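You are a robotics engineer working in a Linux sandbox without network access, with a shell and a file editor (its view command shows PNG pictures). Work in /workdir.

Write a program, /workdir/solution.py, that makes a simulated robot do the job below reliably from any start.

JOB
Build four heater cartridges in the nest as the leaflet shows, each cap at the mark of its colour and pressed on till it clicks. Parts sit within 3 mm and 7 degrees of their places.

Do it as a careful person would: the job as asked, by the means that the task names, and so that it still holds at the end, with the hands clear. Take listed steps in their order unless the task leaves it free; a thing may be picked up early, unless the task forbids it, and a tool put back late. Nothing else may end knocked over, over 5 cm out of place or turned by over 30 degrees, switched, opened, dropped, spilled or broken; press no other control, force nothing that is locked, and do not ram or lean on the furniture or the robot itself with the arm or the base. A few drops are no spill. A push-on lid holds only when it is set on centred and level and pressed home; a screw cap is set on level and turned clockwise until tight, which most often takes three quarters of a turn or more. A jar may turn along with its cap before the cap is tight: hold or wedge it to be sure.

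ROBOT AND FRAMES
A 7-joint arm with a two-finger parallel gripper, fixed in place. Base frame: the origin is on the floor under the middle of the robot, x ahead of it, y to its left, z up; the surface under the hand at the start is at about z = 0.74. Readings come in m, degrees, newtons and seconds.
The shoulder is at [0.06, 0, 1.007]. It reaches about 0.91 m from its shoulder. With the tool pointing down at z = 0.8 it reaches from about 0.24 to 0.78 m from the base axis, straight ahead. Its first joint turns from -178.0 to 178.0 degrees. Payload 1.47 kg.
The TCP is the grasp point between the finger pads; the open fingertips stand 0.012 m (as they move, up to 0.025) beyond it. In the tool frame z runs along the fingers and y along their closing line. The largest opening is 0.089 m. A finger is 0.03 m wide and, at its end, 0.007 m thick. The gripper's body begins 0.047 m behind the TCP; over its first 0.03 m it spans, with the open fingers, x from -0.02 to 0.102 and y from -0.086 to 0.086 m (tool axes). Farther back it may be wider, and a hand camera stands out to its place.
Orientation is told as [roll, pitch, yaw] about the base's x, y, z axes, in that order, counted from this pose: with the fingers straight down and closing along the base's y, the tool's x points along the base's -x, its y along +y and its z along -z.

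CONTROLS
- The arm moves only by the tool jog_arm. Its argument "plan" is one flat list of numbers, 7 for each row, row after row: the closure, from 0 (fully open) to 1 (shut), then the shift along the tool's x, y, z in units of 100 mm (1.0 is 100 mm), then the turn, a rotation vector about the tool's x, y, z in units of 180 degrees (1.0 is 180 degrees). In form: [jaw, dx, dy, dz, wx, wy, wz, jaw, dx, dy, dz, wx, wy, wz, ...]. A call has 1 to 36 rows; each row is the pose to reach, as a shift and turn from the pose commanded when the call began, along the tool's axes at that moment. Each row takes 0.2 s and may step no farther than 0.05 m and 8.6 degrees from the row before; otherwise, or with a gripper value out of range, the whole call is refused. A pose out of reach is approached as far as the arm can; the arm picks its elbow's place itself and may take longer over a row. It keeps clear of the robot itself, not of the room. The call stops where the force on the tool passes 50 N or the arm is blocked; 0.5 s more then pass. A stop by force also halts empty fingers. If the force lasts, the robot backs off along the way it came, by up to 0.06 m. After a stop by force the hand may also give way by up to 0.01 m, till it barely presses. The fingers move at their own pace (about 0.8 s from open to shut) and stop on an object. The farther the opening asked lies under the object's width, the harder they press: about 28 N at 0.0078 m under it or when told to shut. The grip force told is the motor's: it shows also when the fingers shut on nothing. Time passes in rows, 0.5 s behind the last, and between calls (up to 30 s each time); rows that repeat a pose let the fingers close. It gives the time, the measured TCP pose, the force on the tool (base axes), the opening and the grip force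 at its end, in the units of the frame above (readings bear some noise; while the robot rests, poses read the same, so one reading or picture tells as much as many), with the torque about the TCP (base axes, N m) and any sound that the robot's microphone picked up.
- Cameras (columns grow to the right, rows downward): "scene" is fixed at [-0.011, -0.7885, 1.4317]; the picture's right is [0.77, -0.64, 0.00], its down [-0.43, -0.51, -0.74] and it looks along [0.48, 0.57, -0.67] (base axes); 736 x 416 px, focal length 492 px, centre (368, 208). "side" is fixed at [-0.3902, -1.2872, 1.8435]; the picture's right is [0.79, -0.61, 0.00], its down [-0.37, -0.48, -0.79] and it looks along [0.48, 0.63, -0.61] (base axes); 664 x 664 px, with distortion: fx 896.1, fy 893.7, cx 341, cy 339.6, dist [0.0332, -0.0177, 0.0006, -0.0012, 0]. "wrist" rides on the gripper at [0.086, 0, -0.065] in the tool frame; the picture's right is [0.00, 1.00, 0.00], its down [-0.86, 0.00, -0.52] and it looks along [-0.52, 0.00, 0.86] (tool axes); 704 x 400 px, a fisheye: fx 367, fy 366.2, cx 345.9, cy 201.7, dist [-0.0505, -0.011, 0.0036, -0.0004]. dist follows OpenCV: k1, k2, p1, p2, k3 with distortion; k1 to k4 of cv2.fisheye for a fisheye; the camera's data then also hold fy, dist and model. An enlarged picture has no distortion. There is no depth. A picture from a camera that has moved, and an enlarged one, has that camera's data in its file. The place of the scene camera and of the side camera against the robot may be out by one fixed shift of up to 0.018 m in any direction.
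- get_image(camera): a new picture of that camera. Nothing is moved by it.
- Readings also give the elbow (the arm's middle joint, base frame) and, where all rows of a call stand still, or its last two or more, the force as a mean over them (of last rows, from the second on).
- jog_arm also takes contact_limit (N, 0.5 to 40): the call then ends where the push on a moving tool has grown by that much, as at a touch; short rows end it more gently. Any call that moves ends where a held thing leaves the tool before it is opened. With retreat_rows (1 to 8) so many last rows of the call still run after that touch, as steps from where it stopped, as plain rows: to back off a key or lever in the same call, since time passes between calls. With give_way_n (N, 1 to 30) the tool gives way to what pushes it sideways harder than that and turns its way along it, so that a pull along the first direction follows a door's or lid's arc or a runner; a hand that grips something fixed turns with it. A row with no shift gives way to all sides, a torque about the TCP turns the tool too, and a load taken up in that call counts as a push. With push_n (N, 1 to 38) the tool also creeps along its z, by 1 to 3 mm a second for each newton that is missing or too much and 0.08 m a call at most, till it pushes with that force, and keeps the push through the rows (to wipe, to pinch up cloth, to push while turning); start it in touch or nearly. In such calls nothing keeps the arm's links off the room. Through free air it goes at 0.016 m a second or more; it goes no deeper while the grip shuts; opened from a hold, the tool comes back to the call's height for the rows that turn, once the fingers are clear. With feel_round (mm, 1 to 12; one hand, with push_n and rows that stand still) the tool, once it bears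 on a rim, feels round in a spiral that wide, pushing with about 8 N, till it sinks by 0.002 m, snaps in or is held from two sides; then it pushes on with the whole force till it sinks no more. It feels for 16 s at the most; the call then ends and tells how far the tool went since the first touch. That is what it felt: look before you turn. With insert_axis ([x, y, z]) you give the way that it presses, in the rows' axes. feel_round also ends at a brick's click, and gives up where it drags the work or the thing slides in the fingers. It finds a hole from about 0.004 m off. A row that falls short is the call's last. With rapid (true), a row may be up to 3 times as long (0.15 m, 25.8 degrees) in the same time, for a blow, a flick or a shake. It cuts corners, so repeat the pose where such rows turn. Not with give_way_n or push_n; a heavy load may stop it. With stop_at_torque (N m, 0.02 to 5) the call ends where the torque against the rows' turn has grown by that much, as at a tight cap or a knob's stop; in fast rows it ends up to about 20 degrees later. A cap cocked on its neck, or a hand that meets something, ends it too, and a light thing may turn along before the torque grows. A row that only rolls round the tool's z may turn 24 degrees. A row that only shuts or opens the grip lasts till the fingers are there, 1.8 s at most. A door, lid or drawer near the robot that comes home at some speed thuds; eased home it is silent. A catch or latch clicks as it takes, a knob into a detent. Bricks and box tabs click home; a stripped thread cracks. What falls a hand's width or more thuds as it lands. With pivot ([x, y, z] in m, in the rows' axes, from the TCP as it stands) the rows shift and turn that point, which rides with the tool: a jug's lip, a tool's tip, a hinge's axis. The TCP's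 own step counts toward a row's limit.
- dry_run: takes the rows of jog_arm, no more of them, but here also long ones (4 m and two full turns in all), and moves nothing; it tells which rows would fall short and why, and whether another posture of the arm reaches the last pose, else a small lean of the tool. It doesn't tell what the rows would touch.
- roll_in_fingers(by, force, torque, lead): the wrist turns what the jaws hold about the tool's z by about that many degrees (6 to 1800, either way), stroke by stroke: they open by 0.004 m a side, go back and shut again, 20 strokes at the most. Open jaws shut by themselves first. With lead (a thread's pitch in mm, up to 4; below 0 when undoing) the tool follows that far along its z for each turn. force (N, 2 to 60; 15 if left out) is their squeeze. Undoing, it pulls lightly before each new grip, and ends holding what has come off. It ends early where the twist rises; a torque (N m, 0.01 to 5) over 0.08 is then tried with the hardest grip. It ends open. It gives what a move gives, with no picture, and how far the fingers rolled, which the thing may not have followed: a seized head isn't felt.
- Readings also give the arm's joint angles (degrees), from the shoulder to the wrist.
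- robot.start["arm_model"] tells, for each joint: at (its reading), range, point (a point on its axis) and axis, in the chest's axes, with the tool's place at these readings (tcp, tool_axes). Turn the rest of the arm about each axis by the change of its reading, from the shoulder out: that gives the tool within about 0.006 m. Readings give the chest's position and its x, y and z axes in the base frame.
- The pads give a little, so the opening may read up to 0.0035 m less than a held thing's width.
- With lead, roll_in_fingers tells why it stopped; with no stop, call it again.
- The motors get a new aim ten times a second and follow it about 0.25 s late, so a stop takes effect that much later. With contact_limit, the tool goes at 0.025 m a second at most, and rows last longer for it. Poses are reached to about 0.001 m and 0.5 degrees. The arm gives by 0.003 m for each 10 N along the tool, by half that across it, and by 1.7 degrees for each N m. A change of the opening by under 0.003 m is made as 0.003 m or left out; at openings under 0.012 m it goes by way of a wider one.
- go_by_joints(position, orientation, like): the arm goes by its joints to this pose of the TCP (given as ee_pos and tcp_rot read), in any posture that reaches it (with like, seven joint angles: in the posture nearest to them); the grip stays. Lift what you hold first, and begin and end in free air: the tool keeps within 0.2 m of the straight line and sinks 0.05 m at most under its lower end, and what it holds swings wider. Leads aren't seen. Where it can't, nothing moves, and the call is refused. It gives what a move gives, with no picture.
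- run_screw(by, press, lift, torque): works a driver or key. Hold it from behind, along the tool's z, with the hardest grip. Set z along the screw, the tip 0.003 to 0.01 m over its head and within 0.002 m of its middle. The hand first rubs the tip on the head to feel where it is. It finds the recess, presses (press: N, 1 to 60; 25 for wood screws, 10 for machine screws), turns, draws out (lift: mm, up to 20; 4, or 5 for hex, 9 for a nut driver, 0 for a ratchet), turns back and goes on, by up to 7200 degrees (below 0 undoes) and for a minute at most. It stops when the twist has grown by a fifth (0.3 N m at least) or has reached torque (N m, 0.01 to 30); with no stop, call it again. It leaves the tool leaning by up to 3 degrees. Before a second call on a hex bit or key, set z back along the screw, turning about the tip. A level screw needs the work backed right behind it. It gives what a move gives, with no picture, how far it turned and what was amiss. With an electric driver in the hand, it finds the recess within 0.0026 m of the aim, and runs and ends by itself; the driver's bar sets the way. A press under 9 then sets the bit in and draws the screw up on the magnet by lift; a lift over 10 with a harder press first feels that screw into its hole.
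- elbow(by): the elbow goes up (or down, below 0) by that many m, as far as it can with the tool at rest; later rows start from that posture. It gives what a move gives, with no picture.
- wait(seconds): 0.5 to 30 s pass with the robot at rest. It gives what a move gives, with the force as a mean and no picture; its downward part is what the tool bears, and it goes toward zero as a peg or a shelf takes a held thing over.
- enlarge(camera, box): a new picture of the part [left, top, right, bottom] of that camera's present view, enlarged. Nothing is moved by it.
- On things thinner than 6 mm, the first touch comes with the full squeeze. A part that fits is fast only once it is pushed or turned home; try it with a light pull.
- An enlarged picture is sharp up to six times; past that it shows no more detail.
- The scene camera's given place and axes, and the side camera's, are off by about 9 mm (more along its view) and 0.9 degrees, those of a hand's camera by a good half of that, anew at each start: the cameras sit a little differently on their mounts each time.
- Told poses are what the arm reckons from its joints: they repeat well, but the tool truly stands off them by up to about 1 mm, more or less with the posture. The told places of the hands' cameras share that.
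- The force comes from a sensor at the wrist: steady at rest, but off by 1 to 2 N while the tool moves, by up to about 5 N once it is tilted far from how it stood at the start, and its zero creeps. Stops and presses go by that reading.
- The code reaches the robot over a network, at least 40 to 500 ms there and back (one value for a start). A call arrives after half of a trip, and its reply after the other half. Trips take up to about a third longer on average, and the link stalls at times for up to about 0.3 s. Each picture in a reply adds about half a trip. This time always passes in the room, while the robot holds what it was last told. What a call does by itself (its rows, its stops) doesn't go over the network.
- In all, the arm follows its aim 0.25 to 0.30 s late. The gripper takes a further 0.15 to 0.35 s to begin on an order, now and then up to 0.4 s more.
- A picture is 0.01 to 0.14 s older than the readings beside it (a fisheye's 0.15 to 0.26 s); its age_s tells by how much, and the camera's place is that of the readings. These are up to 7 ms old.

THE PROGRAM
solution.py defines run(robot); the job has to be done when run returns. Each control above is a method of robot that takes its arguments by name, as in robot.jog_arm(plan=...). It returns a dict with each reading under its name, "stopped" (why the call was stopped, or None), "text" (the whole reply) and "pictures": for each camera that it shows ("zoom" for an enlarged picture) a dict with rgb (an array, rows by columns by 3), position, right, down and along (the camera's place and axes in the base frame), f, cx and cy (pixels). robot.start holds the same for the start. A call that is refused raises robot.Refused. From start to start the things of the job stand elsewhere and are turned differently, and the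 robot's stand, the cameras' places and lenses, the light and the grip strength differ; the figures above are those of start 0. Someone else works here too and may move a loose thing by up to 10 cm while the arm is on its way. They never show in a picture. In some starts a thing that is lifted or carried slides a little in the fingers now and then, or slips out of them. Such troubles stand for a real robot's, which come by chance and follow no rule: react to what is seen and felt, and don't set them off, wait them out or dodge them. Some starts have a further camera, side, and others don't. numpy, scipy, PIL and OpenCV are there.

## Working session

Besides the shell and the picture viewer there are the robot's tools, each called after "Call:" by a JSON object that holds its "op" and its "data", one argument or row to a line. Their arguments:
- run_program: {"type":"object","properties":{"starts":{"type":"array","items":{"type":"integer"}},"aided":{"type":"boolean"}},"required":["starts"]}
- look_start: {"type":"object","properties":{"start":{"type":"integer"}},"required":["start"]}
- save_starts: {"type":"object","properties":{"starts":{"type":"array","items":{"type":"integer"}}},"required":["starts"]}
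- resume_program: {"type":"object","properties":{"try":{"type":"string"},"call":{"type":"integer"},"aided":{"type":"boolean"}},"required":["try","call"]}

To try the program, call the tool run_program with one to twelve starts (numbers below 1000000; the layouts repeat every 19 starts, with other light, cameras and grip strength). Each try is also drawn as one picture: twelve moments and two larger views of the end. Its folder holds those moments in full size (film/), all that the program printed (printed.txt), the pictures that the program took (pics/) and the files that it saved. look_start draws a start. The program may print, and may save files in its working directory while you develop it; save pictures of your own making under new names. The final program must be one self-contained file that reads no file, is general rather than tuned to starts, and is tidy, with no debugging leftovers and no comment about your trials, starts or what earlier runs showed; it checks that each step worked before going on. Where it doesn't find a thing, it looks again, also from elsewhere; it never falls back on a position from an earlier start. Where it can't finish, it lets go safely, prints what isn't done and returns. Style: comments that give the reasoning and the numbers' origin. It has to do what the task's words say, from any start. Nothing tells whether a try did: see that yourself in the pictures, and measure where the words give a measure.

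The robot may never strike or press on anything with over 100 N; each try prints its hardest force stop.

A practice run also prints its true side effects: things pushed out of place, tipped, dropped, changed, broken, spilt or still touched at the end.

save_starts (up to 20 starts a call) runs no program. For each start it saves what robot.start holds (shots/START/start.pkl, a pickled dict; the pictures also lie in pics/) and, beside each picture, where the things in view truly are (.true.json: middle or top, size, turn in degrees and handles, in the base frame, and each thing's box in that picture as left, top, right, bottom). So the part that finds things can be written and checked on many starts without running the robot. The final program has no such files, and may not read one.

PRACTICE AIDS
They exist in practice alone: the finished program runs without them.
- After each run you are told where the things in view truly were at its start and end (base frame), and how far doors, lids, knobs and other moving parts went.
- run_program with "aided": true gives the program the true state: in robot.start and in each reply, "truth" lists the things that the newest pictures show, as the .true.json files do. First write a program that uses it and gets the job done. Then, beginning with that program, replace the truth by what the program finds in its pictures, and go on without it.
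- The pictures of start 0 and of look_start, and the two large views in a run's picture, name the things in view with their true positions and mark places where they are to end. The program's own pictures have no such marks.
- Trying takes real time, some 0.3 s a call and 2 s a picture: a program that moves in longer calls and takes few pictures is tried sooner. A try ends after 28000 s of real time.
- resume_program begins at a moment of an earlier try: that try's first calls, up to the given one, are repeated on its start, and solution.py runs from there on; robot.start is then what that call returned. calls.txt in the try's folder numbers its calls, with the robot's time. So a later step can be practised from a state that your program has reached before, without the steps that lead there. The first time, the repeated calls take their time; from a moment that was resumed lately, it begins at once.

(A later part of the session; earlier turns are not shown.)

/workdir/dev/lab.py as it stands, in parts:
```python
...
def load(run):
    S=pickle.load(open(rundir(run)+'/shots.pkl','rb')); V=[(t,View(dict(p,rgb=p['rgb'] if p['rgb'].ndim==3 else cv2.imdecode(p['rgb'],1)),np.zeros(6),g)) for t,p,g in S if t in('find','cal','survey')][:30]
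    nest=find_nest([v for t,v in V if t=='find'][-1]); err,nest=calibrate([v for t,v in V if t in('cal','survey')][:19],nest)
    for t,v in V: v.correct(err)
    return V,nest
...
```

View /workdir/runs/042_start6001/film.png

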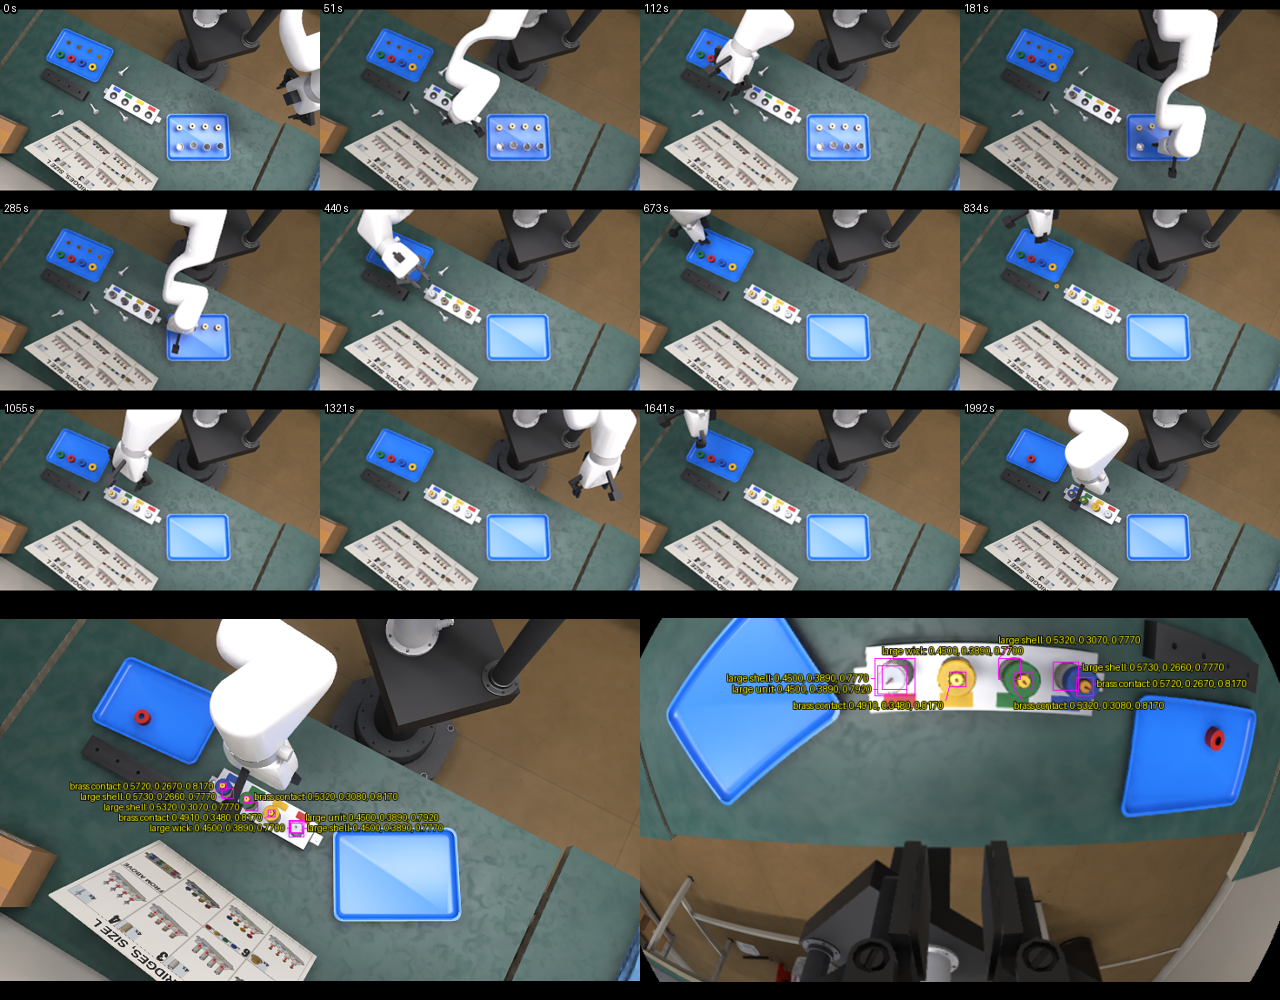

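```bash
cd /workdir && awk '$2>660 && $2<990 {printf "%s:%s:%s ", $1,$2,substr($4,1,7)}' runs/042_start6001/calls.txt; echo; ls runs/042_start6001/pics | grep png | awk -F_ '$1>520 && $1<760 {printf "%s ", $0}' | sed 's/.png//g'
```

```text
441:661.1:wait 442:661.3:enlarge 443:663.6:jog_arm 444:664.8:jog_arm 445:666.5:jog_arm 446:667.7:wait 447:668.0:enlarge 448:669.8:jog_arm 449:671.8:go_by_j 450:673.2:jog_arm 451:674.5:wait 452:674.7:enlarge 453:676.3:jog_arm 454:678.1:jog_arm 455:680.5:jog_arm 456:681.9:jog_arm 457:683.5:jog_arm 458:685.1:go_by_j 459:686.5:jog_arm 460:687.9:jog_arm 461:689.1:jog_arm 462:691.6:go_by_j 463:692.9:wait 464:693.2:enlarge 465:696.7:jog_arm 466:699.3:jog_arm 467:700.5:wait 468:700.8:get_ima 469:702.5:go_by_j 470:703.8:wait 471:704.0:get_ima 472:705.9:go_by_j 473:707.2:wait 474:707.5:get_ima 475:709.1:go_by_j 476:710.4:wait 477:710.6:get_ima 478:713.2:go_by_j 479:714.5:wait 480:714.7:get_ima 481:716.4:go_by_j 482:717.6:wait 483:717.9:get_ima 484:719.7:go_by_j 485:721.0:wait 486:721.2:get_ima 487:724.4:jog_arm 488:725.6:jog_arm 489:726.9:wait 490:727.2:get_ima 491:729.4:go_by_j 492:730.6:wait 493:730.9:get_ima 494:732.6:go_by_j 495:733.8:wait 496:734.1:get_ima 497:735.9:go_by_j 498:737.2:wait 499:737.4:get_ima 500:743.4:go_by_j 501:744.7:wait 502:745.0:enlarge 503:746.5:go_by_j 504:747.7:wait 505:748.0:enlarge 506:763.5:jog_arm 507:764.8:wait 508:765.1:enlarge 509:767.4:jog_arm 510:768.7:wait 511:769.0:enlarge 512:780.0:jog_arm 513:781.5:go_by_j 514:783.0:jog_arm 515:784.4:jog_arm 516:785.6:jog_arm 517:786.8:jog_arm 518:788.0:jog_arm 519:789.3:jog_arm 520:790.5:jog_arm 521:791.7:jog_arm 522:793.0:jog_arm 523:794.2:jog_arm 524:795.4:jog_arm 525:796.6:jog_arm 526:797.8:jog_arm 527:799.1:jog_arm 528:800.3:jog_arm 529:801.5:jog_arm 530:802.7:jog_arm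 531:804.0:jog_arm 532:805.2:jog_arm 533:806.5:jog_arm 534:807.6:jog_arm 535:808.9:jog_arm 536:810.1:jog_arm 537:811.3:jog_arm 538:812.5:jog_arm 539:813.7:jog_arm 540:814.9:jog_arm 541:817.4:jog_arm 542:818.8:jog_arm 543:820.6:go_by_j 544:821.9:wait 545:822.1:enlarge 546:824.5:jog_arm 547:825.8:wait 548:826.0:enlarge 549:834.0:jog_arm 550:837.5:go_by_j 551:839.0:jog_arm 552:840.4:wait 553:840.6:enlarge 554:842.3:jog_arm 555:844.1:jog_arm 556:846.5:jog_arm 557:847.8:jog_arm 558:849.6:jog_arm 559:852.2:go_by_j 560:854.0:jog_arm 561:856.0:jog_arm 562:857.9:jog_arm 563:859.1:jog_arm 564:860.6:jog_arm 565:862.9:go_by_j 566:864.2:wait 567:864.4:enlarge 568:867.0:go_by_j 569:868.2:wait 570:868.5:enlarge 571:878.6:jog_arm 572:882.6:go_by_j 573:884.0:jog_arm 574:885.3:wait 575:885.5:enlarge 576:887.7:jog_arm 577:889.5:jog_arm 578:891.5:jog_arm 579:892.8:jog_arm 580:894.5:jog_arm 581:898.1:go_by_j 582:899.5:jog_arm 583:900.9:jog_arm 584:902.1:jog_arm 585:904.5:go_by_j 586:906.5:jog_arm 587:907.8:wait 588:908.1:enlarge 589:911.1:jog_arm 590:913.6:jog_arm 591:914.9:wait 592:915.2:get_ima 593:916.9:go_by_j 594:918.2:wait 595:918.5:get_ima 596:920.2:go_by_j 597:921.4:wait 598:921.7:get_ima 599:923.3:go_by_j 600:924.6:wait 601:924.8:get_ima 602:927.4:go_by_j 603:928.7:wait 604:928.9:get_ima 605:930.6:go_by_j 606:931.8:wait 607:932.1:get_ima 608:934.2:go_by_j 609:935.5:wait 610:935.7:get_ima 611:938.9:jog_arm 612:940.2:wait 613:940.4:get_ima 614:942.6:go_by_j 615:943.8:wait 616:944.1:get_ima 617:946.4:go_by_j 618:947.7:wait 619:947.9:get_ima 620:950.6:go_by_j 621:951.8:wait 622:952.1:get_ima 623:958.6:go_by_j 624:959.9:wait 625:960.2:enlarge 626:962.6:go_by_j 627:964.6:jog_arm 628:965.9:wait 629:966.2:enlarge 630:983.2:jog_arm 631:984.5:wait 632:984.7:enlarge 633:987.2:jog_arm 634:988.5:wait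 635:988.8:enlarge 
523_wrist 527_wrist 530_wrist 533_wrist 536_wrist 540_wrist 543_wrist 546_wrist 549_wrist 552_zoom 556_zoom 559_zoom 562_zoom 597_zoom 600_zoom 606_zoom 620_zoom 623_zoom 629_zoom 642_zoom 646_wrist 649_wrist 652_wrist 655_wrist 659_wrist 662_wrist 665_wrist 668_wrist 671_wrist 674_wrist 677_wrist 680_zoom 684_zoom 688_zoom 691_zoom 694_zoom 697_zoom 700_zoom 703_zoom 707_zoom 710_zoom 714_zoom 717_zoom 720_zoom 723_zoom 726_zoom 729_zoom 732_zoom 735_zoom 739_zoom 742_zoom 745_zoom 749_zoom 753_wrist 756_wrist 759_wrist 
```

```bash
cd /workdir && wc -l dev/p*.py && cat dev/p7_build.py
```

```text
   152 dev/p1_parts.py
   187 dev/p2_arm.py
   275 dev/p3_view.py
   102 dev/p4_nest.py
   264 dev/p5_bench.py
   330 dev/p6_plan.py
   692 dev/p7_build.py
    30 dev/plan_eval.py
  2032 total


# ---------------------------------------------------------------------------
# The work itself
# ---------------------------------------------------------------------------
class Eyes:
    """The wrist camera."""

    def __init__(self, robot, arm):
        self.robot, self.arm = robot, arm
        self.mount, self.mount_error = None, np.zeros(6)
        # Rows of: told place of the camera - TCP reading = tool's axes @ mount + bias. To begin with, bias = 0.
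        self.equations = np.c_[np.zeros((3, 3)), np.eye(3), np.zeros(3)]
        self.lens = self.wide().picture

    def view(self, picture):
        """The camera's told mount can differ from the task's figure by millimetres, and the TCP reading
        has a bias of up to 1 mm. Pictures at many turns of the hand tell the one from the other."""
        arm = self.arm
        lever = picture["position"] - (arm.p + arm.reading_offset)
        self.equations = np.r_[self.equations, np.c_[arm.R, np.eye(3), lever]]
        self.mount = np.linalg.lstsq(self.equations[:, :6], self.equations[:, 6], rcond=None)[0][:3]
        view = View(picture, self.mount, self.mount_error, arm.gap)
        arm.agree_with(view)
        return view

    def keep_still(self):
        """The arm follows 0.3 s late, and a picture is up to 0.26 s older than the place told with it."""
        self.arm.read(self.robot.wait(seconds=0.5))

    def wide(self):
        self.keep_still()
        return self.view(self.robot.get_image(camera="wrist")["pictures"]["wrist"])

    def close_up(self, parts, margin):
        """An enlarged picture that takes in these parts and a margin round them."""
        self.keep_still()
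        right, down, along = (self.arm.R @ CAMERA_AXES).T
        now = View(dict(self.lens, position=self.arm.p + self.arm.R @ self.mount, right=right, down=down, along=along),
                   self.mount, self.mount_error, self.arm.gap)
        points, radii = (np.concatenate(values) for values in
                         zip(*(part.shape.spine(part.pose.p, part.pose.axis) for part in parts)))
        pixels = now.project(points + (radii + margin)[:, None] * np.array([right, -right, down, -down])[:, None])
        low, high = pixels.min((0, 1)), pixels.max((0, 1))
        size = np.array(self.lens["rgb"].shape[1::-1])
        half = np.clip((high - low).max(), 60, size[1] - 2) / 2
        middle = np.clip((low + high) / 2, half, size - half)
        box = [*(middle - half).tolist(), *(middle + half).tolist()]
        return self.view(self.robot.enlarge(camera="wrist", box=box)["pictures"]["zoom"])


class Builder:
    OVERVIEW = 0.30         # the TCP's height over the bench at which the hand clears the leaflet
    HOVER = 35 * MM         # from a grip back to where the part is looked at
    GOOD_FIT = 0.45         # in a close-up a part shows over half of its outline; clutter matches under 0.4
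    ATTEMPTS = 10

    def __init__(self, robot):
        self.arm = Arm(robot)
        self.eyes = Eyes(robot, self.arm)
        self.nest = self.survey = None
        self.stacks = {}        # the parts that are built in, for each colour
        self.loose = []         # the parts that were seen lying about
        self.failures = []      # reaches that did not work out
        self.held = self.hold = None
        self.in_work = None     # the colour of the cartridge that is being worked on

    # ----- getting about -----

    def built(self):
        return [part for stack in self.stacks.values() for part in stack]

    def known(self):
        return self.loose + self.built()

    def planner(self, without=None):
        parts = [part for part in self.known() if part is not without]
        return Planner(self.arm.model, self.survey, parts, self.failures)

    def around(self, point):
        """The known things that may hide a part at this point."""
        things = self.loose + [part for colour in self.stacks for part in self.in_nest(colour)]
        return [part for part in things if apart(part.middle, point) < 0.1]

    def overview(self, target):
        """The tool's pose high over the bench with the camera looking at a point from above."""
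        shoulder = self.arm.model.shoulder
        distance, direction = apart(target, shoulder), azimuth(target - shoulder)
        # Any nearer and the elbow leans back against the robot's pole; any farther and the arm is at full stretch.
        camera = np.clip(distance, 0.44, 0.66)
        # With a lean of 31 degrees the camera looks straight down, from 0.04 m beyond the TCP and
        # 0.4 m over the bench. 8 degrees less keep the point away from the fingers in the picture.
        lean = 23 + np.degrees(np.arctan2(distance - camera, 0.4))
        return (at_height(shoulder + (camera - 0.04) * heading(direction), BENCH + self.OVERVIEW),
                hand_facing(direction, lean))

    def expect_held(self):
        """Empty jaws stand at the opening asked with no force, or are shut on each other."""
        for _ in range(2):
            if not self.held or (self.arm.grip_force > Arm.IDLE_GRIP and self.arm.gap > self.hold.width / 2):
                return
            self.arm.set_opening(self.arm.opening)
        lost, self.held = self.held, None
        raise Trouble(f"the {lost.shape.name} is not in the fingers")

    def feel(self, move, *pose, **options):
        """Runs a move and gives the reason if it was stopped. The robot's own alarm that a
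        part has left the fingers can be false, so the grip decides that."""
        for _ in range(4):
            stopped = move(*pose, **options)
            self.expect_held()
            if "left the tool" not in (stopped or ""):
                break
        return stopped

    def go(self, move, *pose):
        stopped = self.feel(move, *pose)
        if stopped:
            raise Trouble(f"the arm was stopped on its way: {stopped}")

    def swing(self, p, R):
        self.go(self.arm.swing, p, R, self.arm.model.solve(p[None], R[None])[0][0])

    def travel(self, p, R, may_detour=True):
        """Up, across and down to a pose in free air."""
        arm, shoulder, load = self.arm, self.arm.model.shoulder, []
        if self.held:
            spine, radii = self.held.shape.spine(self.hold.p, self.hold.axis)
            load = [spine + radii[:, None] * side for side in (X, -X, UP, -UP)]
        passage = Passage(Room(self.survey, self.known()), arm, load)
        start, end = passage.ends(p, R, 15 * MM)
        q = arm.model.solve(end[None], R[None])[0][0]
        turns = np.array([arm.R, *arm.joint_path(q)[1][1:-1], R])
        straight = passage.raised(np.linspace(start, end, len(turns)), turns, 15 * MM)
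        near = np.abs(q - arm.joints).max() < 0.3
        swing = None if near else passage.swing(p, R)
        if swing:
            start, end, q = swing
            if start[2] > arm.p[2] + 2 * MM:
                self.go(arm.move, start)
            self.go(arm.swing, end, R, q)
        elif may_detour and not (near and passage.clear(straight, turns)):
            print(f"    detour {arm.p.round(2)} {p.round(2)}") #DEV
            between = azimuth(arm.p + p - 2 * shoulder)
            self.travel(at_height(shoulder + 0.4 * heading(between), BENCH + 0.25), hand_facing(between), False)
            self.travel(p, R, False)
        else:
            corners = [0, -1] if near else slice(None)
            self.go(arm.follow, [*zip(straight[corners], turns[corners]), (p, R)])
        if np.linalg.norm(arm.p - p) > 1.5 * MM:
            self.go(arm.move, p, R)
        if np.linalg.norm(arm.p - p) > 4 * MM or angle_between(arm.R[:, 2], R[:, 2]) > 3:
            raise Trouble("the arm did not get to where it was sent")

    def go_to_look(self, target):
        """A picture from short of the overview serves too, since it comes with the camera's place."""
        try:
            (self.travel if self.survey else self.swing)(*self.overview(target))
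        except Trouble as trouble:
            print(f"on the way to a look: {trouble}")
            self.clear_hand()

    # ----- finding things -----

    def find_the_nest(self):
        """Looks round till the nest is found and the camera calibrated on it."""
        problem = "the nest is nowhere to be seen"
        for distance, direction in itertools.product((0.36, 0.5, 0.65), (15, -15, -45, 45, 75)):
            try:
                self.swing(*self.overview(self.arm.model.shoulder + distance * heading(direction)))
                self.nest = find_nest(self.eyes.wide())
                if self.nest:
                    return self.calibrate_on_nest()
            except Trouble as trouble:
                problem = str(trouble)
                self.arm.move(at_height(self.arm.p, BENCH + self.OVERVIEW))
        raise GiveUp(problem)

    def calibrate_on_nest(self):
        """Gives the pictures of the whole bench that were taken on the way."""
        # Turning and leaning the hand about the marks tells the camera's shift from its tilt.
        marks, views = np.mean(list(self.nest.marks.values()), axis=0), []
        for facing, lean, distance in ((0, 25, 0.27), (-60, 0, 0.21), (-120, 20, 0.25), (-50, -15, 0.27),
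                                       (0, 0, 0.20), (50, 25, 0.21), (120, 0, 0.23), (65, -10, 0.28)):
            R = hand_facing(azimuth(self.nest.back) + facing, lean)
            self.swing(marks - R @ (self.eyes.mount + distance * CAMERA_AXES[:, 2]), R)
            views.append(self.eyes.wide())
        self.go(self.arm.move, at_height(self.arm.p, BENCH + self.OVERVIEW))
        from_above = self.look_over_bench()
        self.eyes.mount_error, self.nest = calibrate(views + from_above, self.nest)
        self.stacks = {colour: [] for colour in self.nest.bores}
        return from_above

    def look_over_bench(self, shift=0.0):
        """Wide pictures that show every place within reach at least twice."""
        self.arm.set_opening(FULL_OPENING)
        views = []
        for along, back in ((-0.14, 0.14), (-0.38, 0.08), (-0.36, -0.14), (-0.18, -0.19), (0, -0.21), (0.2, -0.19),
                            (0.44, -0.18), (0.32, -0.03), (0.52, 0.1), (0.3, 0.16), (0.1, 0.06)):
            self.go_to_look(self.nest.point(along + shift, back + shift / 2, 0))
            views.append(self.eyes.wide())
        return views

    def missing(self, shape):
        return [colour for colour, stack in self.stacks.items() if len(stack) <= STEPS.index(shape)]

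    def next_shape(self, colour):
        return STEPS[len(self.stacks[colour])]

    def lacking(self, shape):
        """How many parts of this shape are not accounted for."""
        return len(self.missing(shape)) - sum(part.shape is shape for part in self.loose)

    def take_stock(self, views):
        """Maps the bench and accounts for the parts still needed. What has moved is looked at closely."""
        before, first = self.loose, self.survey and self.survey.first
        self.survey, self.loose = Survey(views, self.nest, first), []
        doubtful = []
        for shape in (CAP, SHELL, WICK, CONTACT, UNIT):
            others = []
            for part in self.survey.ready_parts(shape, self.known() + doubtful) if self.lacking(shape) else []:
                same = [old for old in before if old.shape is shape and apart(old.pose.p, part.pose.p) < 5 * MM
                        and angle_between(old.pose.axis, part.pose.axis) < 15]
                laid_out = not first and part.upright and self.survey.trays[self.survey.cells(part.pose.p)]
                if self.lacking(shape) and (same or laid_out):
                    self.loose += same[:1] or [part]
                else:
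                    others.append(part)
            doubtful += others[:self.lacking(shape)]
        for guesses in itertools.chain(([part] for part in doubtful), self.hiding_places()):
            if guesses:
                self.inspect(guesses)
        self.survey.slim()

    def hiding_places(self):
        """While parts are lacking: for one likely place after the other, what might lie there."""
        def at(spot):
            return [Part(shape, Pose(spot + shape.to_middle * UP, UP)) for shape in STEPS if self.lacking(shape)]

        def unknown(spot):
            return not any(part.covers(spot) for part in self.known())

        if any(map(self.lacking, STEPS)) and self.in_work:
            yield from map(at, itertools.islice(filter(unknown, self.survey.newcomers(self.known())), 6))
            # Caught in the mouth of the bore that it was meant for.
            shape = self.next_shape(self.in_work)
            yield at(self.nest.bores[self.in_work] + ((shape.seat + 25) * MM - shape.to_middle) * UP)
        for shape in STEPS:
            for part in self.survey.suspects(shape, self.known())[:6] if self.lacking(shape) else []:
                yield [part] if self.lacking(shape) and unknown(part.middle) else []

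    def inspect(self, guesses):
        """Looks closely, from two sides, at a place where one of these parts may be, and books what is there."""
        middle, views, around = guesses[0].middle, [], self.around(guesses[0].middle)
        sideways = np.cross(UP, unit_vector(at_height(middle - self.arm.model.shoulder, 0)))
        for side in (0.09, -0.09):
            self.go_to_look(middle + side * sideways)
            views.append(self.eyes.close_up(guesses, 35 * MM))
            views[-1].in_the_way = around
        # Known parts may draw the fit to themselves. The second go is made without their edges.
        for left_out in ([], [part for part in around if part.shape is not BLOCK])[:1 + bool(around)]:
            for view in views:
                view.leave_out(left_out, self.survey)
            part = max((self.measured(guess, views) for guess in guesses), key=lambda part: part.pose.fit)
            trace("inspect", part.shape, views, part.pose, "wiped" * bool(left_out)) #DEV
            if self.believable(part):
                self.loose.insert(0, part)
                return True
        return False

    def believable(self, part):
        """What is built or booked already has round edges too, and must not be taken for another part."""
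        under = [other for other in self.known() if other.covers(part.middle)]
        twin = any(other.shape is part.shape and np.linalg.norm(other.middle - part.middle) < 10 * MM
                   for other in under)
        # Only the next part for a bore can be down in its stack: standing, and no lower than its seat.
        fitting = part.pose.axis[2] > 0.9 and part.pose.p[2] > self.nest.middle[2] + (part.shape.seat - 4) * MM
        sunk = any(apart(other.pose.p, part.middle) < 12 * MM and part.middle[2] < other.pose.p[2]
                   for stack in self.stacks.values() for other in stack
                   if len(stack) != STEPS.index(part.shape) or not fitting)
< truncated lines 290-428 >
..."Frees the fingers of what they still hold: on a free spot if they can, else right below."""
        for _ in range(2):
            try:
                if self.held:
                    planner = self.planner()
                    laying = planner.laying(self.hold, planner.lies(self.held.shape))
                    if laying.cost < np.inf:
                        self.lay_down(laying)
            except Trouble as trouble:
                print(f"while putting a part down: {trouble}")
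        if self.held:
            self.arm.move(at_height(self.arm.p, self.nest.bench), contact_limit=3)
            self.held = None
            self.arm.set_opening(self.arm.gap + 10 * MM)

    def clear_hand(self):
        """After trouble: puts down what is still held, and backs the fingers out of where they are."""
        self.put_down()
        if self.arm.move(self.arm.p + self.HOVER * way_out(self.arm.R)):
            # Rows are blocked close to the robot's own body, from where its joints still find a way.
            above = self.arm.p + 0.15 * UP
            self.swing(above, hand_facing(azimuth(above - self.arm.model.shoulder)))

    def in_nest(self, colour):
        """The nest's body round a bore and what is built into it."""
        return [Part(BLOCK, Pose(self.nest.bores[colour], UP))] + self.stacks[colour]

    def held_shape(self):
        shape = self.held.shape
        return replace(shape, squash=self.arm.gap / self.hold.width) if shape is WICK else shape

    def see_held(self, colour):
        """Measures the hold anew; gives the picture, and whether the part has moved in the fingers.
        Between flat pads it can only slide and swivel."""
        shape, told = self.held_shape(), self.pose_in_hand()
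        mouth = Pose(self.nest.bores[colour] + SHELL.seat * MM * UP * bool(self.stacks[colour]), UP)
        view = self.eyes.close_up([Part(shape, told), Part(BORE, mouth)], 8 * MM)
        view.in_the_way = self.in_nest(colour)
        R, told = view.tool_R, self.pose_in_hand()
        starts = search(shape, [view], [told], (R[:, 0], R[:, 2]), 4 * MM, keep=2)
        pose = best_fit(shape, [view], starts, tipping=False)
        swivelled = refine(shape, [view], pose, (X, Y, UP), [np.cross(told.axis, R[:, 1])])
        if swivelled.fit < 0.6:
            guesses = [Pose(told.p, turn(R[:, 1], angle) @ told.axis) for angle in range(-48, 49, 4)]
            for start in search(shape, [view], guesses, (R[:, 0], R[:, 2]), 18 * MM, 1.2 * MM, keep=5):
                other = refine(shape, [view], start, (X, Y, UP), [np.cross(start.axis, R[:, 1])])
                swivelled = max(swivelled, other, key=lambda pose: pose.fit)
        if swivelled.fit > pose.fit + 0.02:
            pose = swivelled
        trace("held", shape, [view], pose) #DEV
        if pose.fit < self.GOOD_FIT:
            raise Trouble(f"the {shape.name} is not to be made out in the fingers")
        # The distance from the camera is told by the part's size alone, and that is good to a percent
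        # or two. While the part shows where it should, the known hold is the better guess for it.
        sight = unit_vector(told.p - view.eye)
        if np.linalg.norm(np.cross(pose.p - told.p, sight)) < 1.2 * MM:
            pose.p = pose.p - 0.7 * ((pose.p - told.p) @ sight) * sight
        self.hold = replace(self.hold, p=(pose.p - view.tool_p) @ R, axis=pose.axis @ R)
        return view, np.linalg.norm(pose.p - told.p) > 3 * MM or angle_between(pose.axis, told.axis) > 4

    def guide(self, colour):
        """What the held part goes into or onto: the bore, the shell, the unit's wire or the contact."""
        stack = self.stacks[colour]
        if not stack:
            return Part(BORE, Pose(self.nest.bores[colour], UP))
        return stack[0 if self.held.shape in (WICK, UNIT) else -1]

    def see_guide(self, colour, view):
        """The guide's pose, if it shows in its place. Seen in the same picture as the held
        part, the arm's own error of up to a millimetre drops out."""
        guide = self.guide(colour)
        view.in_the_way = [part for part in self.in_nest(colour) if part is not guide]
        view.in_the_way.append(Part(self.held.shape, self.pose_in_hand()))
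        pose = refine(guide.shape, [view], guide.pose, (X, Y), reach=1 * MM)
        trace("target", guide.shape, [view], pose) #DEV
        return pose if pose.fit > self.GOOD_FIT and apart(pose.p, guide.pose.p) < 2.5 * MM else None

    def see_target(self, colour, view):
        """The point that the held part's axis must go through."""
        shape, pose = self.held.shape, self.see_guide(colour, view)
        if shape is WICK and not pose:
            raise Trouble("the shell is not to be seen in its bore")
        # With other parts the hand can hide the guide; then its calibrated place has to do.
        pose = pose or self.guide(colour).pose
        return pose.p + (WIRE_END * pose.axis if shape is CONTACT else 0)

    def wick_has_lodged(self, colour):
        """A soft wick can stick in the shell's mouth and would draw the shell out. A short
        lift shows that. Both are then set back, and once let go the wick drops in."""
        stopped_at = self.arm.p
        self.go(self.arm.move, stopped_at + 8 * MM * UP)
        if self.see_guide(colour, self.see_held(colour)[0]):
            return False
        self.feel(self.arm.move, stopped_at, contact_limit=WICK.push)
        print("    lodged") #DEV
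        return True

    def insert(self, colour):
        """Brings the held part over its bore, lines it up by sight and lowers it by feel."""
        arm, shape, bore, stack = self.arm, self.held.shape, self.nest.bores[colour], self.stacks[colour]
        top = bore[2] + (0, SHELL.seat * MM, SHELL.seat * MM, WIRE_TOP, WIRE_TOP)[len(stack)]
        over = Pose(at_height(bore, top + 12 * MM + shape.below), UP)
        nudges = [(0, 0), (0, 0), (1, 0), (-1, 0), (0, 1), (0, -1), (2, 0), (-2, 0)]
        planned = None
        for _ in range(14):
            if planned is None or abs(self.hold.tilt - planned.hold.tilt) > 6:
                planned, = self.planner().insertions(shape, [self.hold], bore)
                if planned.cost == np.inf or not -40 < self.hold.tilt < 100:
                    raise Trouble(f"the {shape.name} has swivelled too far in the fingers")
            self.travel(*self.hold.tool_pose_near(over, planned.R))
            view, moved = self.see_held(colour)
            if moved:
                continue
            if not nudges:
                break
            facing = unit_vector(at_height(np.cross(arm.R[:, 1], UP), 0))
            target = self.see_target(colour, view) + 0.7 * MM * np.array(nudges.pop(0)) @ [facing, arm.R[:, 1]]
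            p, R = self.hold.tool_pose_near(Pose(at_height(target, over.p[2] - 5 * MM), UP), arm.R)
            self.go(arm.move, p, R)
            lowest = release_height(shape, self.hold, bore)
            on_seat = lowest < bore[2] + (shape.seat + 1) * MM
            bottom = arm.p - (self.pose_in_hand().p[2] - lowest + 2 * MM * on_seat) * UP
            self.feel(arm.move, bottom, contact_limit=shape.push)
            short = self.pose_in_hand().p[2] - lowest
            print(f"    lowered: short {short / MM:.1f} aim-bore {((target - bore)[:2] / MM).round(1)} err {((arm.p - bottom)[:2] / MM).round(1)} f {arm.force} {arm.clicked}") #DEV
            # A part that caught on an edge may have slid in the fingers instead of stopping the hand.
            entered = short < (CAP_PROUD if shape is CAP else 3 * MM) and not self.see_held(colour)[1]
            if entered or (shape is WICK and self.wick_has_lodged(colour)):
                self.let_go()
                return
            self.go(arm.move, p, R)
        raise Trouble(f"the {shape.name} does not go in")

    def look_into(self, shape, colour):
        """A close picture of the place where a part belongs, and its pose there."""
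        seat = seated_pose(shape, self.nest.bores[colour])
        R = hand_facing(azimuth(self.nest.back))
        self.travel(at_height(seat.p - 0.03 * self.nest.back, self.nest.bench + 0.15), R)
        view = self.eyes.close_up([Part(shape, seat)], 12 * MM)
        view.in_the_way = [part for part in self.in_nest(colour) if part.shape is not shape]
        return view, seat

    def is_empty(self, colour):
        """Whether the bore's mouth shows all round; a shell hides about half of it."""
        view, _ = self.look_into(SHELL, colour)
        pose = refine(BORE, [view], Pose(self.nest.bores[colour], UP), (X, Y))
        trace("empty", BORE, [view], pose) #DEV
        return pose.fit > 0.75

    def see_seated(self, shape, colour):
        """Looks into the bore; gives the part's pose if it is there, seated or standing proud."""
        view, seat = self.look_into(shape, colour)
        # Higher up, the rim of the shell can pass for a part, so the fit has to be better there.
        for heights, least_fit in (((0, 2), 0.58), (range(4, 40, 4), 0.68)):
            guesses = [Pose(seat.p + height * MM * UP, UP) for height in heights]
            starts = search(shape, [view], guesses, (X, Y, UP), 2.1 * MM, 0.7 * MM)
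            pose = best_fit(shape, [view], starts, tipping=False, reach=0.7 * MM)
            trace("seated", shape, [view], pose, f"off {((pose.p - seat.p) / MM).round(1)}") #DEV
            in_line = apart(pose.p, seat.p) < 2.5 * MM
            if pose.fit > least_fit and in_line and (shape is not SHELL or looks_open(view, pose)):
                return best_fit(shape, [view], [pose], tipping=shape is UNIT, reach=0.5 * MM)
        return None

    def press_cap(self, cap):
        """Presses on both sides of the brass contact with the fingertips, harder and harder, till it clicks."""
        arm, R = self.arm, hand_facing(azimuth(self.nest.back))
        arm.set_opening(19 * MM)
        touch = cap.p + fingertip(19 * MM) * UP
        self.travel(touch + 10 * MM * UP, R)
        unloaded = arm.force
        arm.move(touch - 6 * MM * UP, R, contact_limit=3)
        start, pressed = arm.p, np.zeros(3)
        for _ in range(16):
            force = arm.force - unloaded
            print(f"    press {force.round(1)} {((arm.p - start) / MM).round(1)} {arm.clicked}") #DEV
            if arm.clicked or force[2] > 44:
                break
            # The arm gives about 0.4 mm for each N, and strays sideways as it does; that is taken back.
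            step = at_height(start - arm.p + 0.1 * MM * force, -np.clip(0.3 * (48 - force[2]), 0.8, 2.5) * MM)
            pressed += step
            if arm.move(arm.p + step):
                break
        arm.move(arm.p - pressed)
        arm.move(start + 15 * MM * UP, R)
        return arm.clicked

    def finish_part(self, colour):
        """Checks that the next part is in its place, a cap pressed on, and books it; tells whether it is there."""
        shape = self.next_shape(colour)
        pose = self.see_seated(shape, colour)
        if pose and shape is CAP and not self.arm.clicked:
            if not self.press_cap(pose):
                raise GiveUp("it does not click")
            pose = self.see_seated(shape, colour)
        seat = seated_pose(shape, self.nest.bores[colour])
        if not pose or pose.p[2] > seat.p[2] + 3 * MM:
            return False
        self.stacks[colour].append(Part(shape, Pose(seat.p, pose.axis)))
        return True

    def fit_part(self, colour):
        """The next part from where it lies into its place, or to where it can be taken better."""
        shape = self.next_shape(colour)
        parts = self.on_hand(shape, colour)
        for part in parts:
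            pick, laying = self.planner(without=part).plan(part, self.nest.bores[colour])
            # After every third failure at one place the part is drawn out of it instead.
            if pick and sum(apart(failed.p, part.middle) < 50 * MM for failed in self.failures) % 4 != 3:
                break
        else:
            self.rake(parts[0])
            return
        print(f"{shape.name} {colour}: at {part.pose.p.round(4)} {part.pose.axis.round(2)} fit {part.pose.fit:.2f} tilt {pick.hold.tilt:.0f} {(pick.hold.p / MM).round()} cost {pick.cost:.1f} {'lay %.1f' % laying.cost if laying else ''}") #DEV
        self.pick(part, pick)
        if laying:
            self.lay_down(laying)
            return
        self.insert(colour)
        if not self.finish_part(colour):
            raise Trouble(f"the {shape.name} is not in its place")

    def build_in(self, shape, colour):
        """Keeps at one part till it is in. After any trouble it finds out anew where things are."""
        self.in_work, self.failures, self.arm.clicked, troubled = colour, [], False, False
        for _ in range(self.ATTEMPTS):
            try:
                if troubled:
                    self.clear_hand()
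                    # A wick that stuck to its shell may have drawn it out; then the shell is due again.
                    if self.next_shape(colour) is WICK and self.is_empty(colour):
                        self.stacks[colour].clear()
                    # A part that slipped out over its bore may well have fallen into it.
                    if not self.finish_part(colour):
                        self.take_stock(self.look_over_bench())
                    troubled = False
                if colour in self.missing(shape):
                    self.fit_part(colour)
                if colour not in self.missing(shape):
                    return
            except (Trouble, self.arm.robot.Refused) as trouble:
                print(f"{colour} {shape.name}: {trouble}; looking again")
                troubled = True
        self.clear_hand()
        raise GiveUp(f"it is not in after {self.ATTEMPTS} attempts")

    def build(self):
        self.take_stock(self.find_the_nest())
        for step, shape in enumerate(STEPS):
            # From the right: a unit goes in with the hand on its side, over the shells still empty.
            for colour, stack in reversed(self.stacks.items()):
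                try:
                    if len(stack) == step:
                        self.build_in(shape, colour)
                except GiveUp as reason:
                    print(f"{colour} {shape.name}: given up, as {reason}")

    def report(self):
        undone = {colour: [shape.name for shape in STEPS[len(self.stacks.get(colour, ())):]] for colour in HUES}
        for colour, names in undone.items():
            if names:
                print(f"Not done: the {colour} cartridge lacks its {', '.join(names)}.")
        if not any(undone.values()):
            print("All four cartridges are built.")


def run(robot):
    builder = Builder(robot)
    try:
        builder.build()
    except (Trouble, GiveUp, robot.Refused) as reason:
        print(f"Stopped, as {reason}")
    builder.put_down()
    builder.arm.move(at_height(builder.arm.p, BENCH + builder.OVERVIEW))
    builder.report()
```

```bash
cd /workdir && sed -n 288,430p dev/p7_build.py
```

```text
    def measured(self, guess, views):
        """The part that fits these close views best, starting from a guess at it."""
        shape = guess.shape
        starts = search(shape, views, [guess.pose], (X, Y, UP), 6 * MM, 1.5 * MM)
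        pose = best_fit(shape, views, starts, reach=2 * MM)
        pose.fit = self.agreement(shape, views, pose)
        # A shell's outline is the same end for end, so a known direction is kept.
        if pose.fit < (0.5 if shape in (SHELL, UNIT) else 0.8):
            other = any_pose(shape, views, guess.middle)
            other.fit = self.agreement(shape, views, other)
            pose = max(pose, other, key=lambda pose: pose.fit)
        # The fit is good to about a degree, and what stands on its end stands plumb.
        if abs(pose.axis[2]) > np.cos(np.radians(3)):
            pose.axis = np.sign(pose.axis[2]) * UP
        # A wick is the same both ways up, and a shell that stands shows which end is open.
        if shape in (SHELL, WICK) and pose.axis[2] < (-0.7 if shape is SHELL else 0):
            pose = pose.end_for_end(shape)
        if shape is SHELL and pose.axis[2] > 0.7 and not looks_open(views[0], pose):
            pose = pose.end_for_end(shape)
        # Close views tell the height twice as well as wide ones.
        return Part(shape, self.survey.settled(shape, pose, HEIGHT_DOUBT / 2),
                    cap_colour(views[0], pose) if shape is CAP else "")

    @staticmethod
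    def agreement(shape, views, pose):
        """The worst fit in any view, each allowed the millimetre by which the arm may stand off."""
        return min(refine(shape, [view], pose, view.axes.T[:2], reach=1.2 * MM).fit for view in views)

    def on_hand(self, shape, colour):
        """The loose parts that would do for this bore. If none is in sight, looks anew from other places."""
        for shift in (None, 0.06, -0.06, 0):
            if shift is not None:
                self.take_stock(self.look_over_bench(shift))
            parts = [part for part in self.loose if part.shape is shape and part.colour in ("", colour)]
            if parts:
                return parts
        raise GiveUp("none is to be seen")

    # ----- handling -----

    def pick(self, part, reach):
        """Looks at the part from just above, takes it and lifts it free."""
        arm, shape, hold = self.arm, part.shape, reach.hold
        self.failures.append(reach)     # till it has worked
        arm.set_opening(hold.opening)
        self.travel(reach.p + self.HOVER * way_out(reach.R), reach.R)
        self.loose.remove(part)
        view = self.eyes.close_up([part], 10 * MM)
        view.in_the_way = self.around(part.middle)
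        if part.plumb:
            pose = best_fit(shape, [view], search(shape, [view], [part.pose], (X, Y), 8 * MM), tipping=False)
        else:
            # Two views gave a lying part's slope better than this one can, and its height to the tray's floor.
            poses = []
            for height in (0, -TRAY_FLOOR, TRAY_FLOOR):
                guesses = [Pose(part.pose.p + height * UP, turn(UP, angle) @ part.pose.axis) for angle in (0, -3, 3)]
                poses += [refine(shape, [view], start, (X, Y), across(start.axis)[:1])
                          for start in search(shape, [view], guesses, (X, Y), 8 * MM, keep=5)]
            # A long outline fits nearly as well when shifted along itself, so each mm of shift costs a little.
            price = np.array([0.01, 0.01, 0.02]) / MM
            pose = max(poses, key=lambda pose: pose.fit - np.linalg.norm((pose.p - part.pose.p) * price))
        trace("pick", shape, [view], pose) #DEV
        if pose.fit < self.GOOD_FIT or (shape is CAP and cap_colour(view, pose) != part.colour):
            raise Trouble(f"the {shape.name} is no longer where it was seen")
        if shape is SHELL and part.upright and not looks_open(view, pose):
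            raise Trouble("the shell stands upside down")
        p, R = hold.tool_pose_near(pose, reach.R)
        self.go(arm.move, p + 0.6 * self.HOVER * way_out(R), R)
        if arm.move(p, R, contact_limit=5) and np.linalg.norm(arm.p - p) > 2 * MM:
            raise Trouble(f"the fingers met something short of the {shape.name}")
        arm.set_opening(max(hold.width - shape.squeeze * MM, 0))
        print(f"    grip {arm.gap / MM:.1f} {arm.grip_force} f {arm.force}") #DEV
        # A rigid part reads at most its width. A tray's wall would add 3.5 mm, and the tray would come along.
        if arm.gap > hold.width + 1.5 * MM:
            arm.set_opening(hold.opening)
            raise Trouble(f"the fingers closed on more than the {shape.name}")
        # The pads centre the part between them; in their plane it is where the arm has really got to.
        place, axis = np.where(Y, [hold.p, hold.axis], [pose.p - arm.p, pose.axis] @ arm.R)
        self.held, self.hold = part, replace(hold, p=place, axis=unit_vector(axis))
        self.expect_held()
        self.failures.pop()
        self.go(arm.move, p + self.HOVER * way_out(R), R)

    def let_go(self):
        self.held = None
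        self.arm.set_opening(self.hold.width + 10 * MM)
        self.go(self.arm.move, self.arm.p + self.HOVER * way_out(self.arm.R))

    def pose_in_hand(self):
        return Pose(self.arm.p + self.arm.R @ self.hold.p, self.arm.R @ self.hold.axis)

    def lay_down(self, reach):
        """Lets the held part go where the reach has it, and sees how it has come to lie."""
        self.failures.append(reach)     # till it has worked
        self.travel(reach.p + 25 * MM * UP, reach.R)
        self.feel(self.arm.move, reach.p - 1.5 * MM * UP, reach.R, contact_limit=3)
        part = replace(self.held, pose=self.pose_in_hand())
        self.let_go()
        if not self.inspect([part]):
            raise Trouble(f"the {part.shape.name} did not stay where it was laid")
        self.failures.pop()

    def rake(self, part):
        """Draws a part that is wedged in somewhere into the open, and sees how it has come to lie."""
        arm = self.arm
        reach, depth = self.planner(without=part).raking(part)
        if reach.cost == np.inf:
            raise Trouble(f"there is no room or reach to get at the {part.shape.name}")
        print(f"rake {part.shape.name} at {part.pose.p.round(4)} {part.pose.axis.round(2)} way {reach.onward.round(2)} cost {reach.cost:.1f} lean {angle_between(reach.R[:, 2], -UP):.0f} facing {azimuth(reach.R[:, 2]):.0f} depth {depth / MM:.0f}") #DEV
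        self.failures.append(reach)     # a second go shall be a different one
        arm.set_opening(0)
        self.travel(reach.p, reach.R)
        self.loose.remove(part)
        unloaded, lowest = arm.force, reach.p[2] - depth + 4 * MM
        # The edge feels its way down whatever is there, to 4 mm over the ground. Pressed on by
        # 1 mm, which is 3 N, it takes the part along by friction if it doesn't get behind it.
        for _ in range(11):
            if (arm.force - unloaded)[2] < 2 and arm.p[2] > lowest + 1 * MM:
                if arm.move(at_height(arm.p, lowest), contact_limit=2):
                    arm.move(arm.p - 1 * MM * UP)
            print(f"    edge {(arm.p[2] - lowest) / MM + 4:.1f} f {(arm.force - unloaded).round(1)}") #DEV
            stopped = arm.move(arm.p + RAKE_STROKE / 11 * reach.onward, contact_limit=6)
            if stopped or apart(arm.force, unloaded) > 6:
                break
        moved = replace(part, pose=Pose(part.pose.p + 0.7 * at_height(arm.p - reach.p, 0), part.pose.axis))
        self.go(arm.move, arm.p + (depth + 10 * MM) * UP)
        arm.set_opening(FULL_OPENING)
        if not self.inspect([moved]):
            raise Trouble(f"the {part.shape.name} did not come along with the fingers")

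    def put_down(self):
        """Frees the fingers of what they still hold: on a free spot if they can, else right below."""
        for _ in range(2):
            try:
                if self.held:
                    planner = self.planner()
                    laying = planner.laying(self.hold, planner.lies(self.held.shape))
                    if laying.cost < np.inf:
                        self.lay_down(laying)
            except Trouble as trouble:
                print(f"while putting a part down: {trouble}")
        if self.held:
            self.arm.move(at_height(self.arm.p, self.nest.bench), contact_limit=3)
```

```bash
cd /workdir && python3 - <<'E'
import cv2,numpy as np,os,glob,json
d='runs/042_start6001/pics/'
fs=[f for f in sorted(glob.glob(d+'*_zoom.png')) if 485<=int(os.path.basename(f).split('_')[0])<=645]
print([os.path.basename(f) for f in fs])
ims=[]
for f in fs[-15:]:
    im=cv2.resize(cv2.imread(f),(240,240),interpolation=cv2.INTER_AREA); cv2.putText(im,os.path.basename(f)[:3],(3,14),0,0.5,(0,255,255),1); ims.append(im)
    j=json.load(open(f[:-3]+'json')); print(os.path.basename(f),np.round(j['position'],3),np.round(j['along'],2))
while len(ims)<15: ims.append(ims[0]*0)
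os.rename('/tmp/a.png','/tmp/ends42.png')
cv2.imwrite('/tmp/a.png',np.vstack([np.hstack(ims[i:i+5]) for i in (0,5,10)]))
E
```

```text
['486_zoom.png', '490_zoom.png', '495_zoom.png', '501_zoom.png', '513_zoom.png', '552_zoom.png', '556_zoom.png', '559_zoom.png', '562_zoom.png', '597_zoom.png', '600_zoom.png', '606_zoom.png', '620_zoom.png', '623_zoom.png', '629_zoom.png', '642_zoom.png']
490_zoom.png [0.559 0.404 0.906] [-0.4  -0.33 -0.86]
495_zoom.png [0.531 0.387 0.954] [-0.37 -0.36 -0.86]
501_zoom.png [ 0.804 -0.042  0.874] [-0.52 -0.   -0.86]
513_zoom.png [0.49  0.429 0.955] [-0.36 -0.37 -0.86]
552_zoom.png [0.528 0.327 1.134] [-0.12 -0.08 -0.99]
556_zoom.png [0.608 0.161 1.133] [-0.13 -0.04 -0.99]
559_zoom.png [0.63  0.292 1.132] [-0.13 -0.07 -0.99]
562_zoom.png [0.69  0.116 1.133] [-0.14 -0.02 -0.99]
597_zoom.png [0.603 0.281 1.133] [-0.13 -0.07 -0.99]
600_zoom.png [0.66  0.105 1.133] [-0.14 -0.02 -0.99]
606_zoom.png [0.638 0.195 0.913] [-0.06  0.32 -0.95]
620_zoom.png [0.252 0.415 1.132] [-0.07 -0.15 -0.99]
623_zoom.png [0.405 0.299 1.133] [-0.13 -0.11 -0.99]
629_zoom.png [0.339 0.319 0.907] [-0.46  0.3  -0.84]
642_zoom.png [0.489 0.431 0.955] [-0.36 -0.37 -0.85]
```

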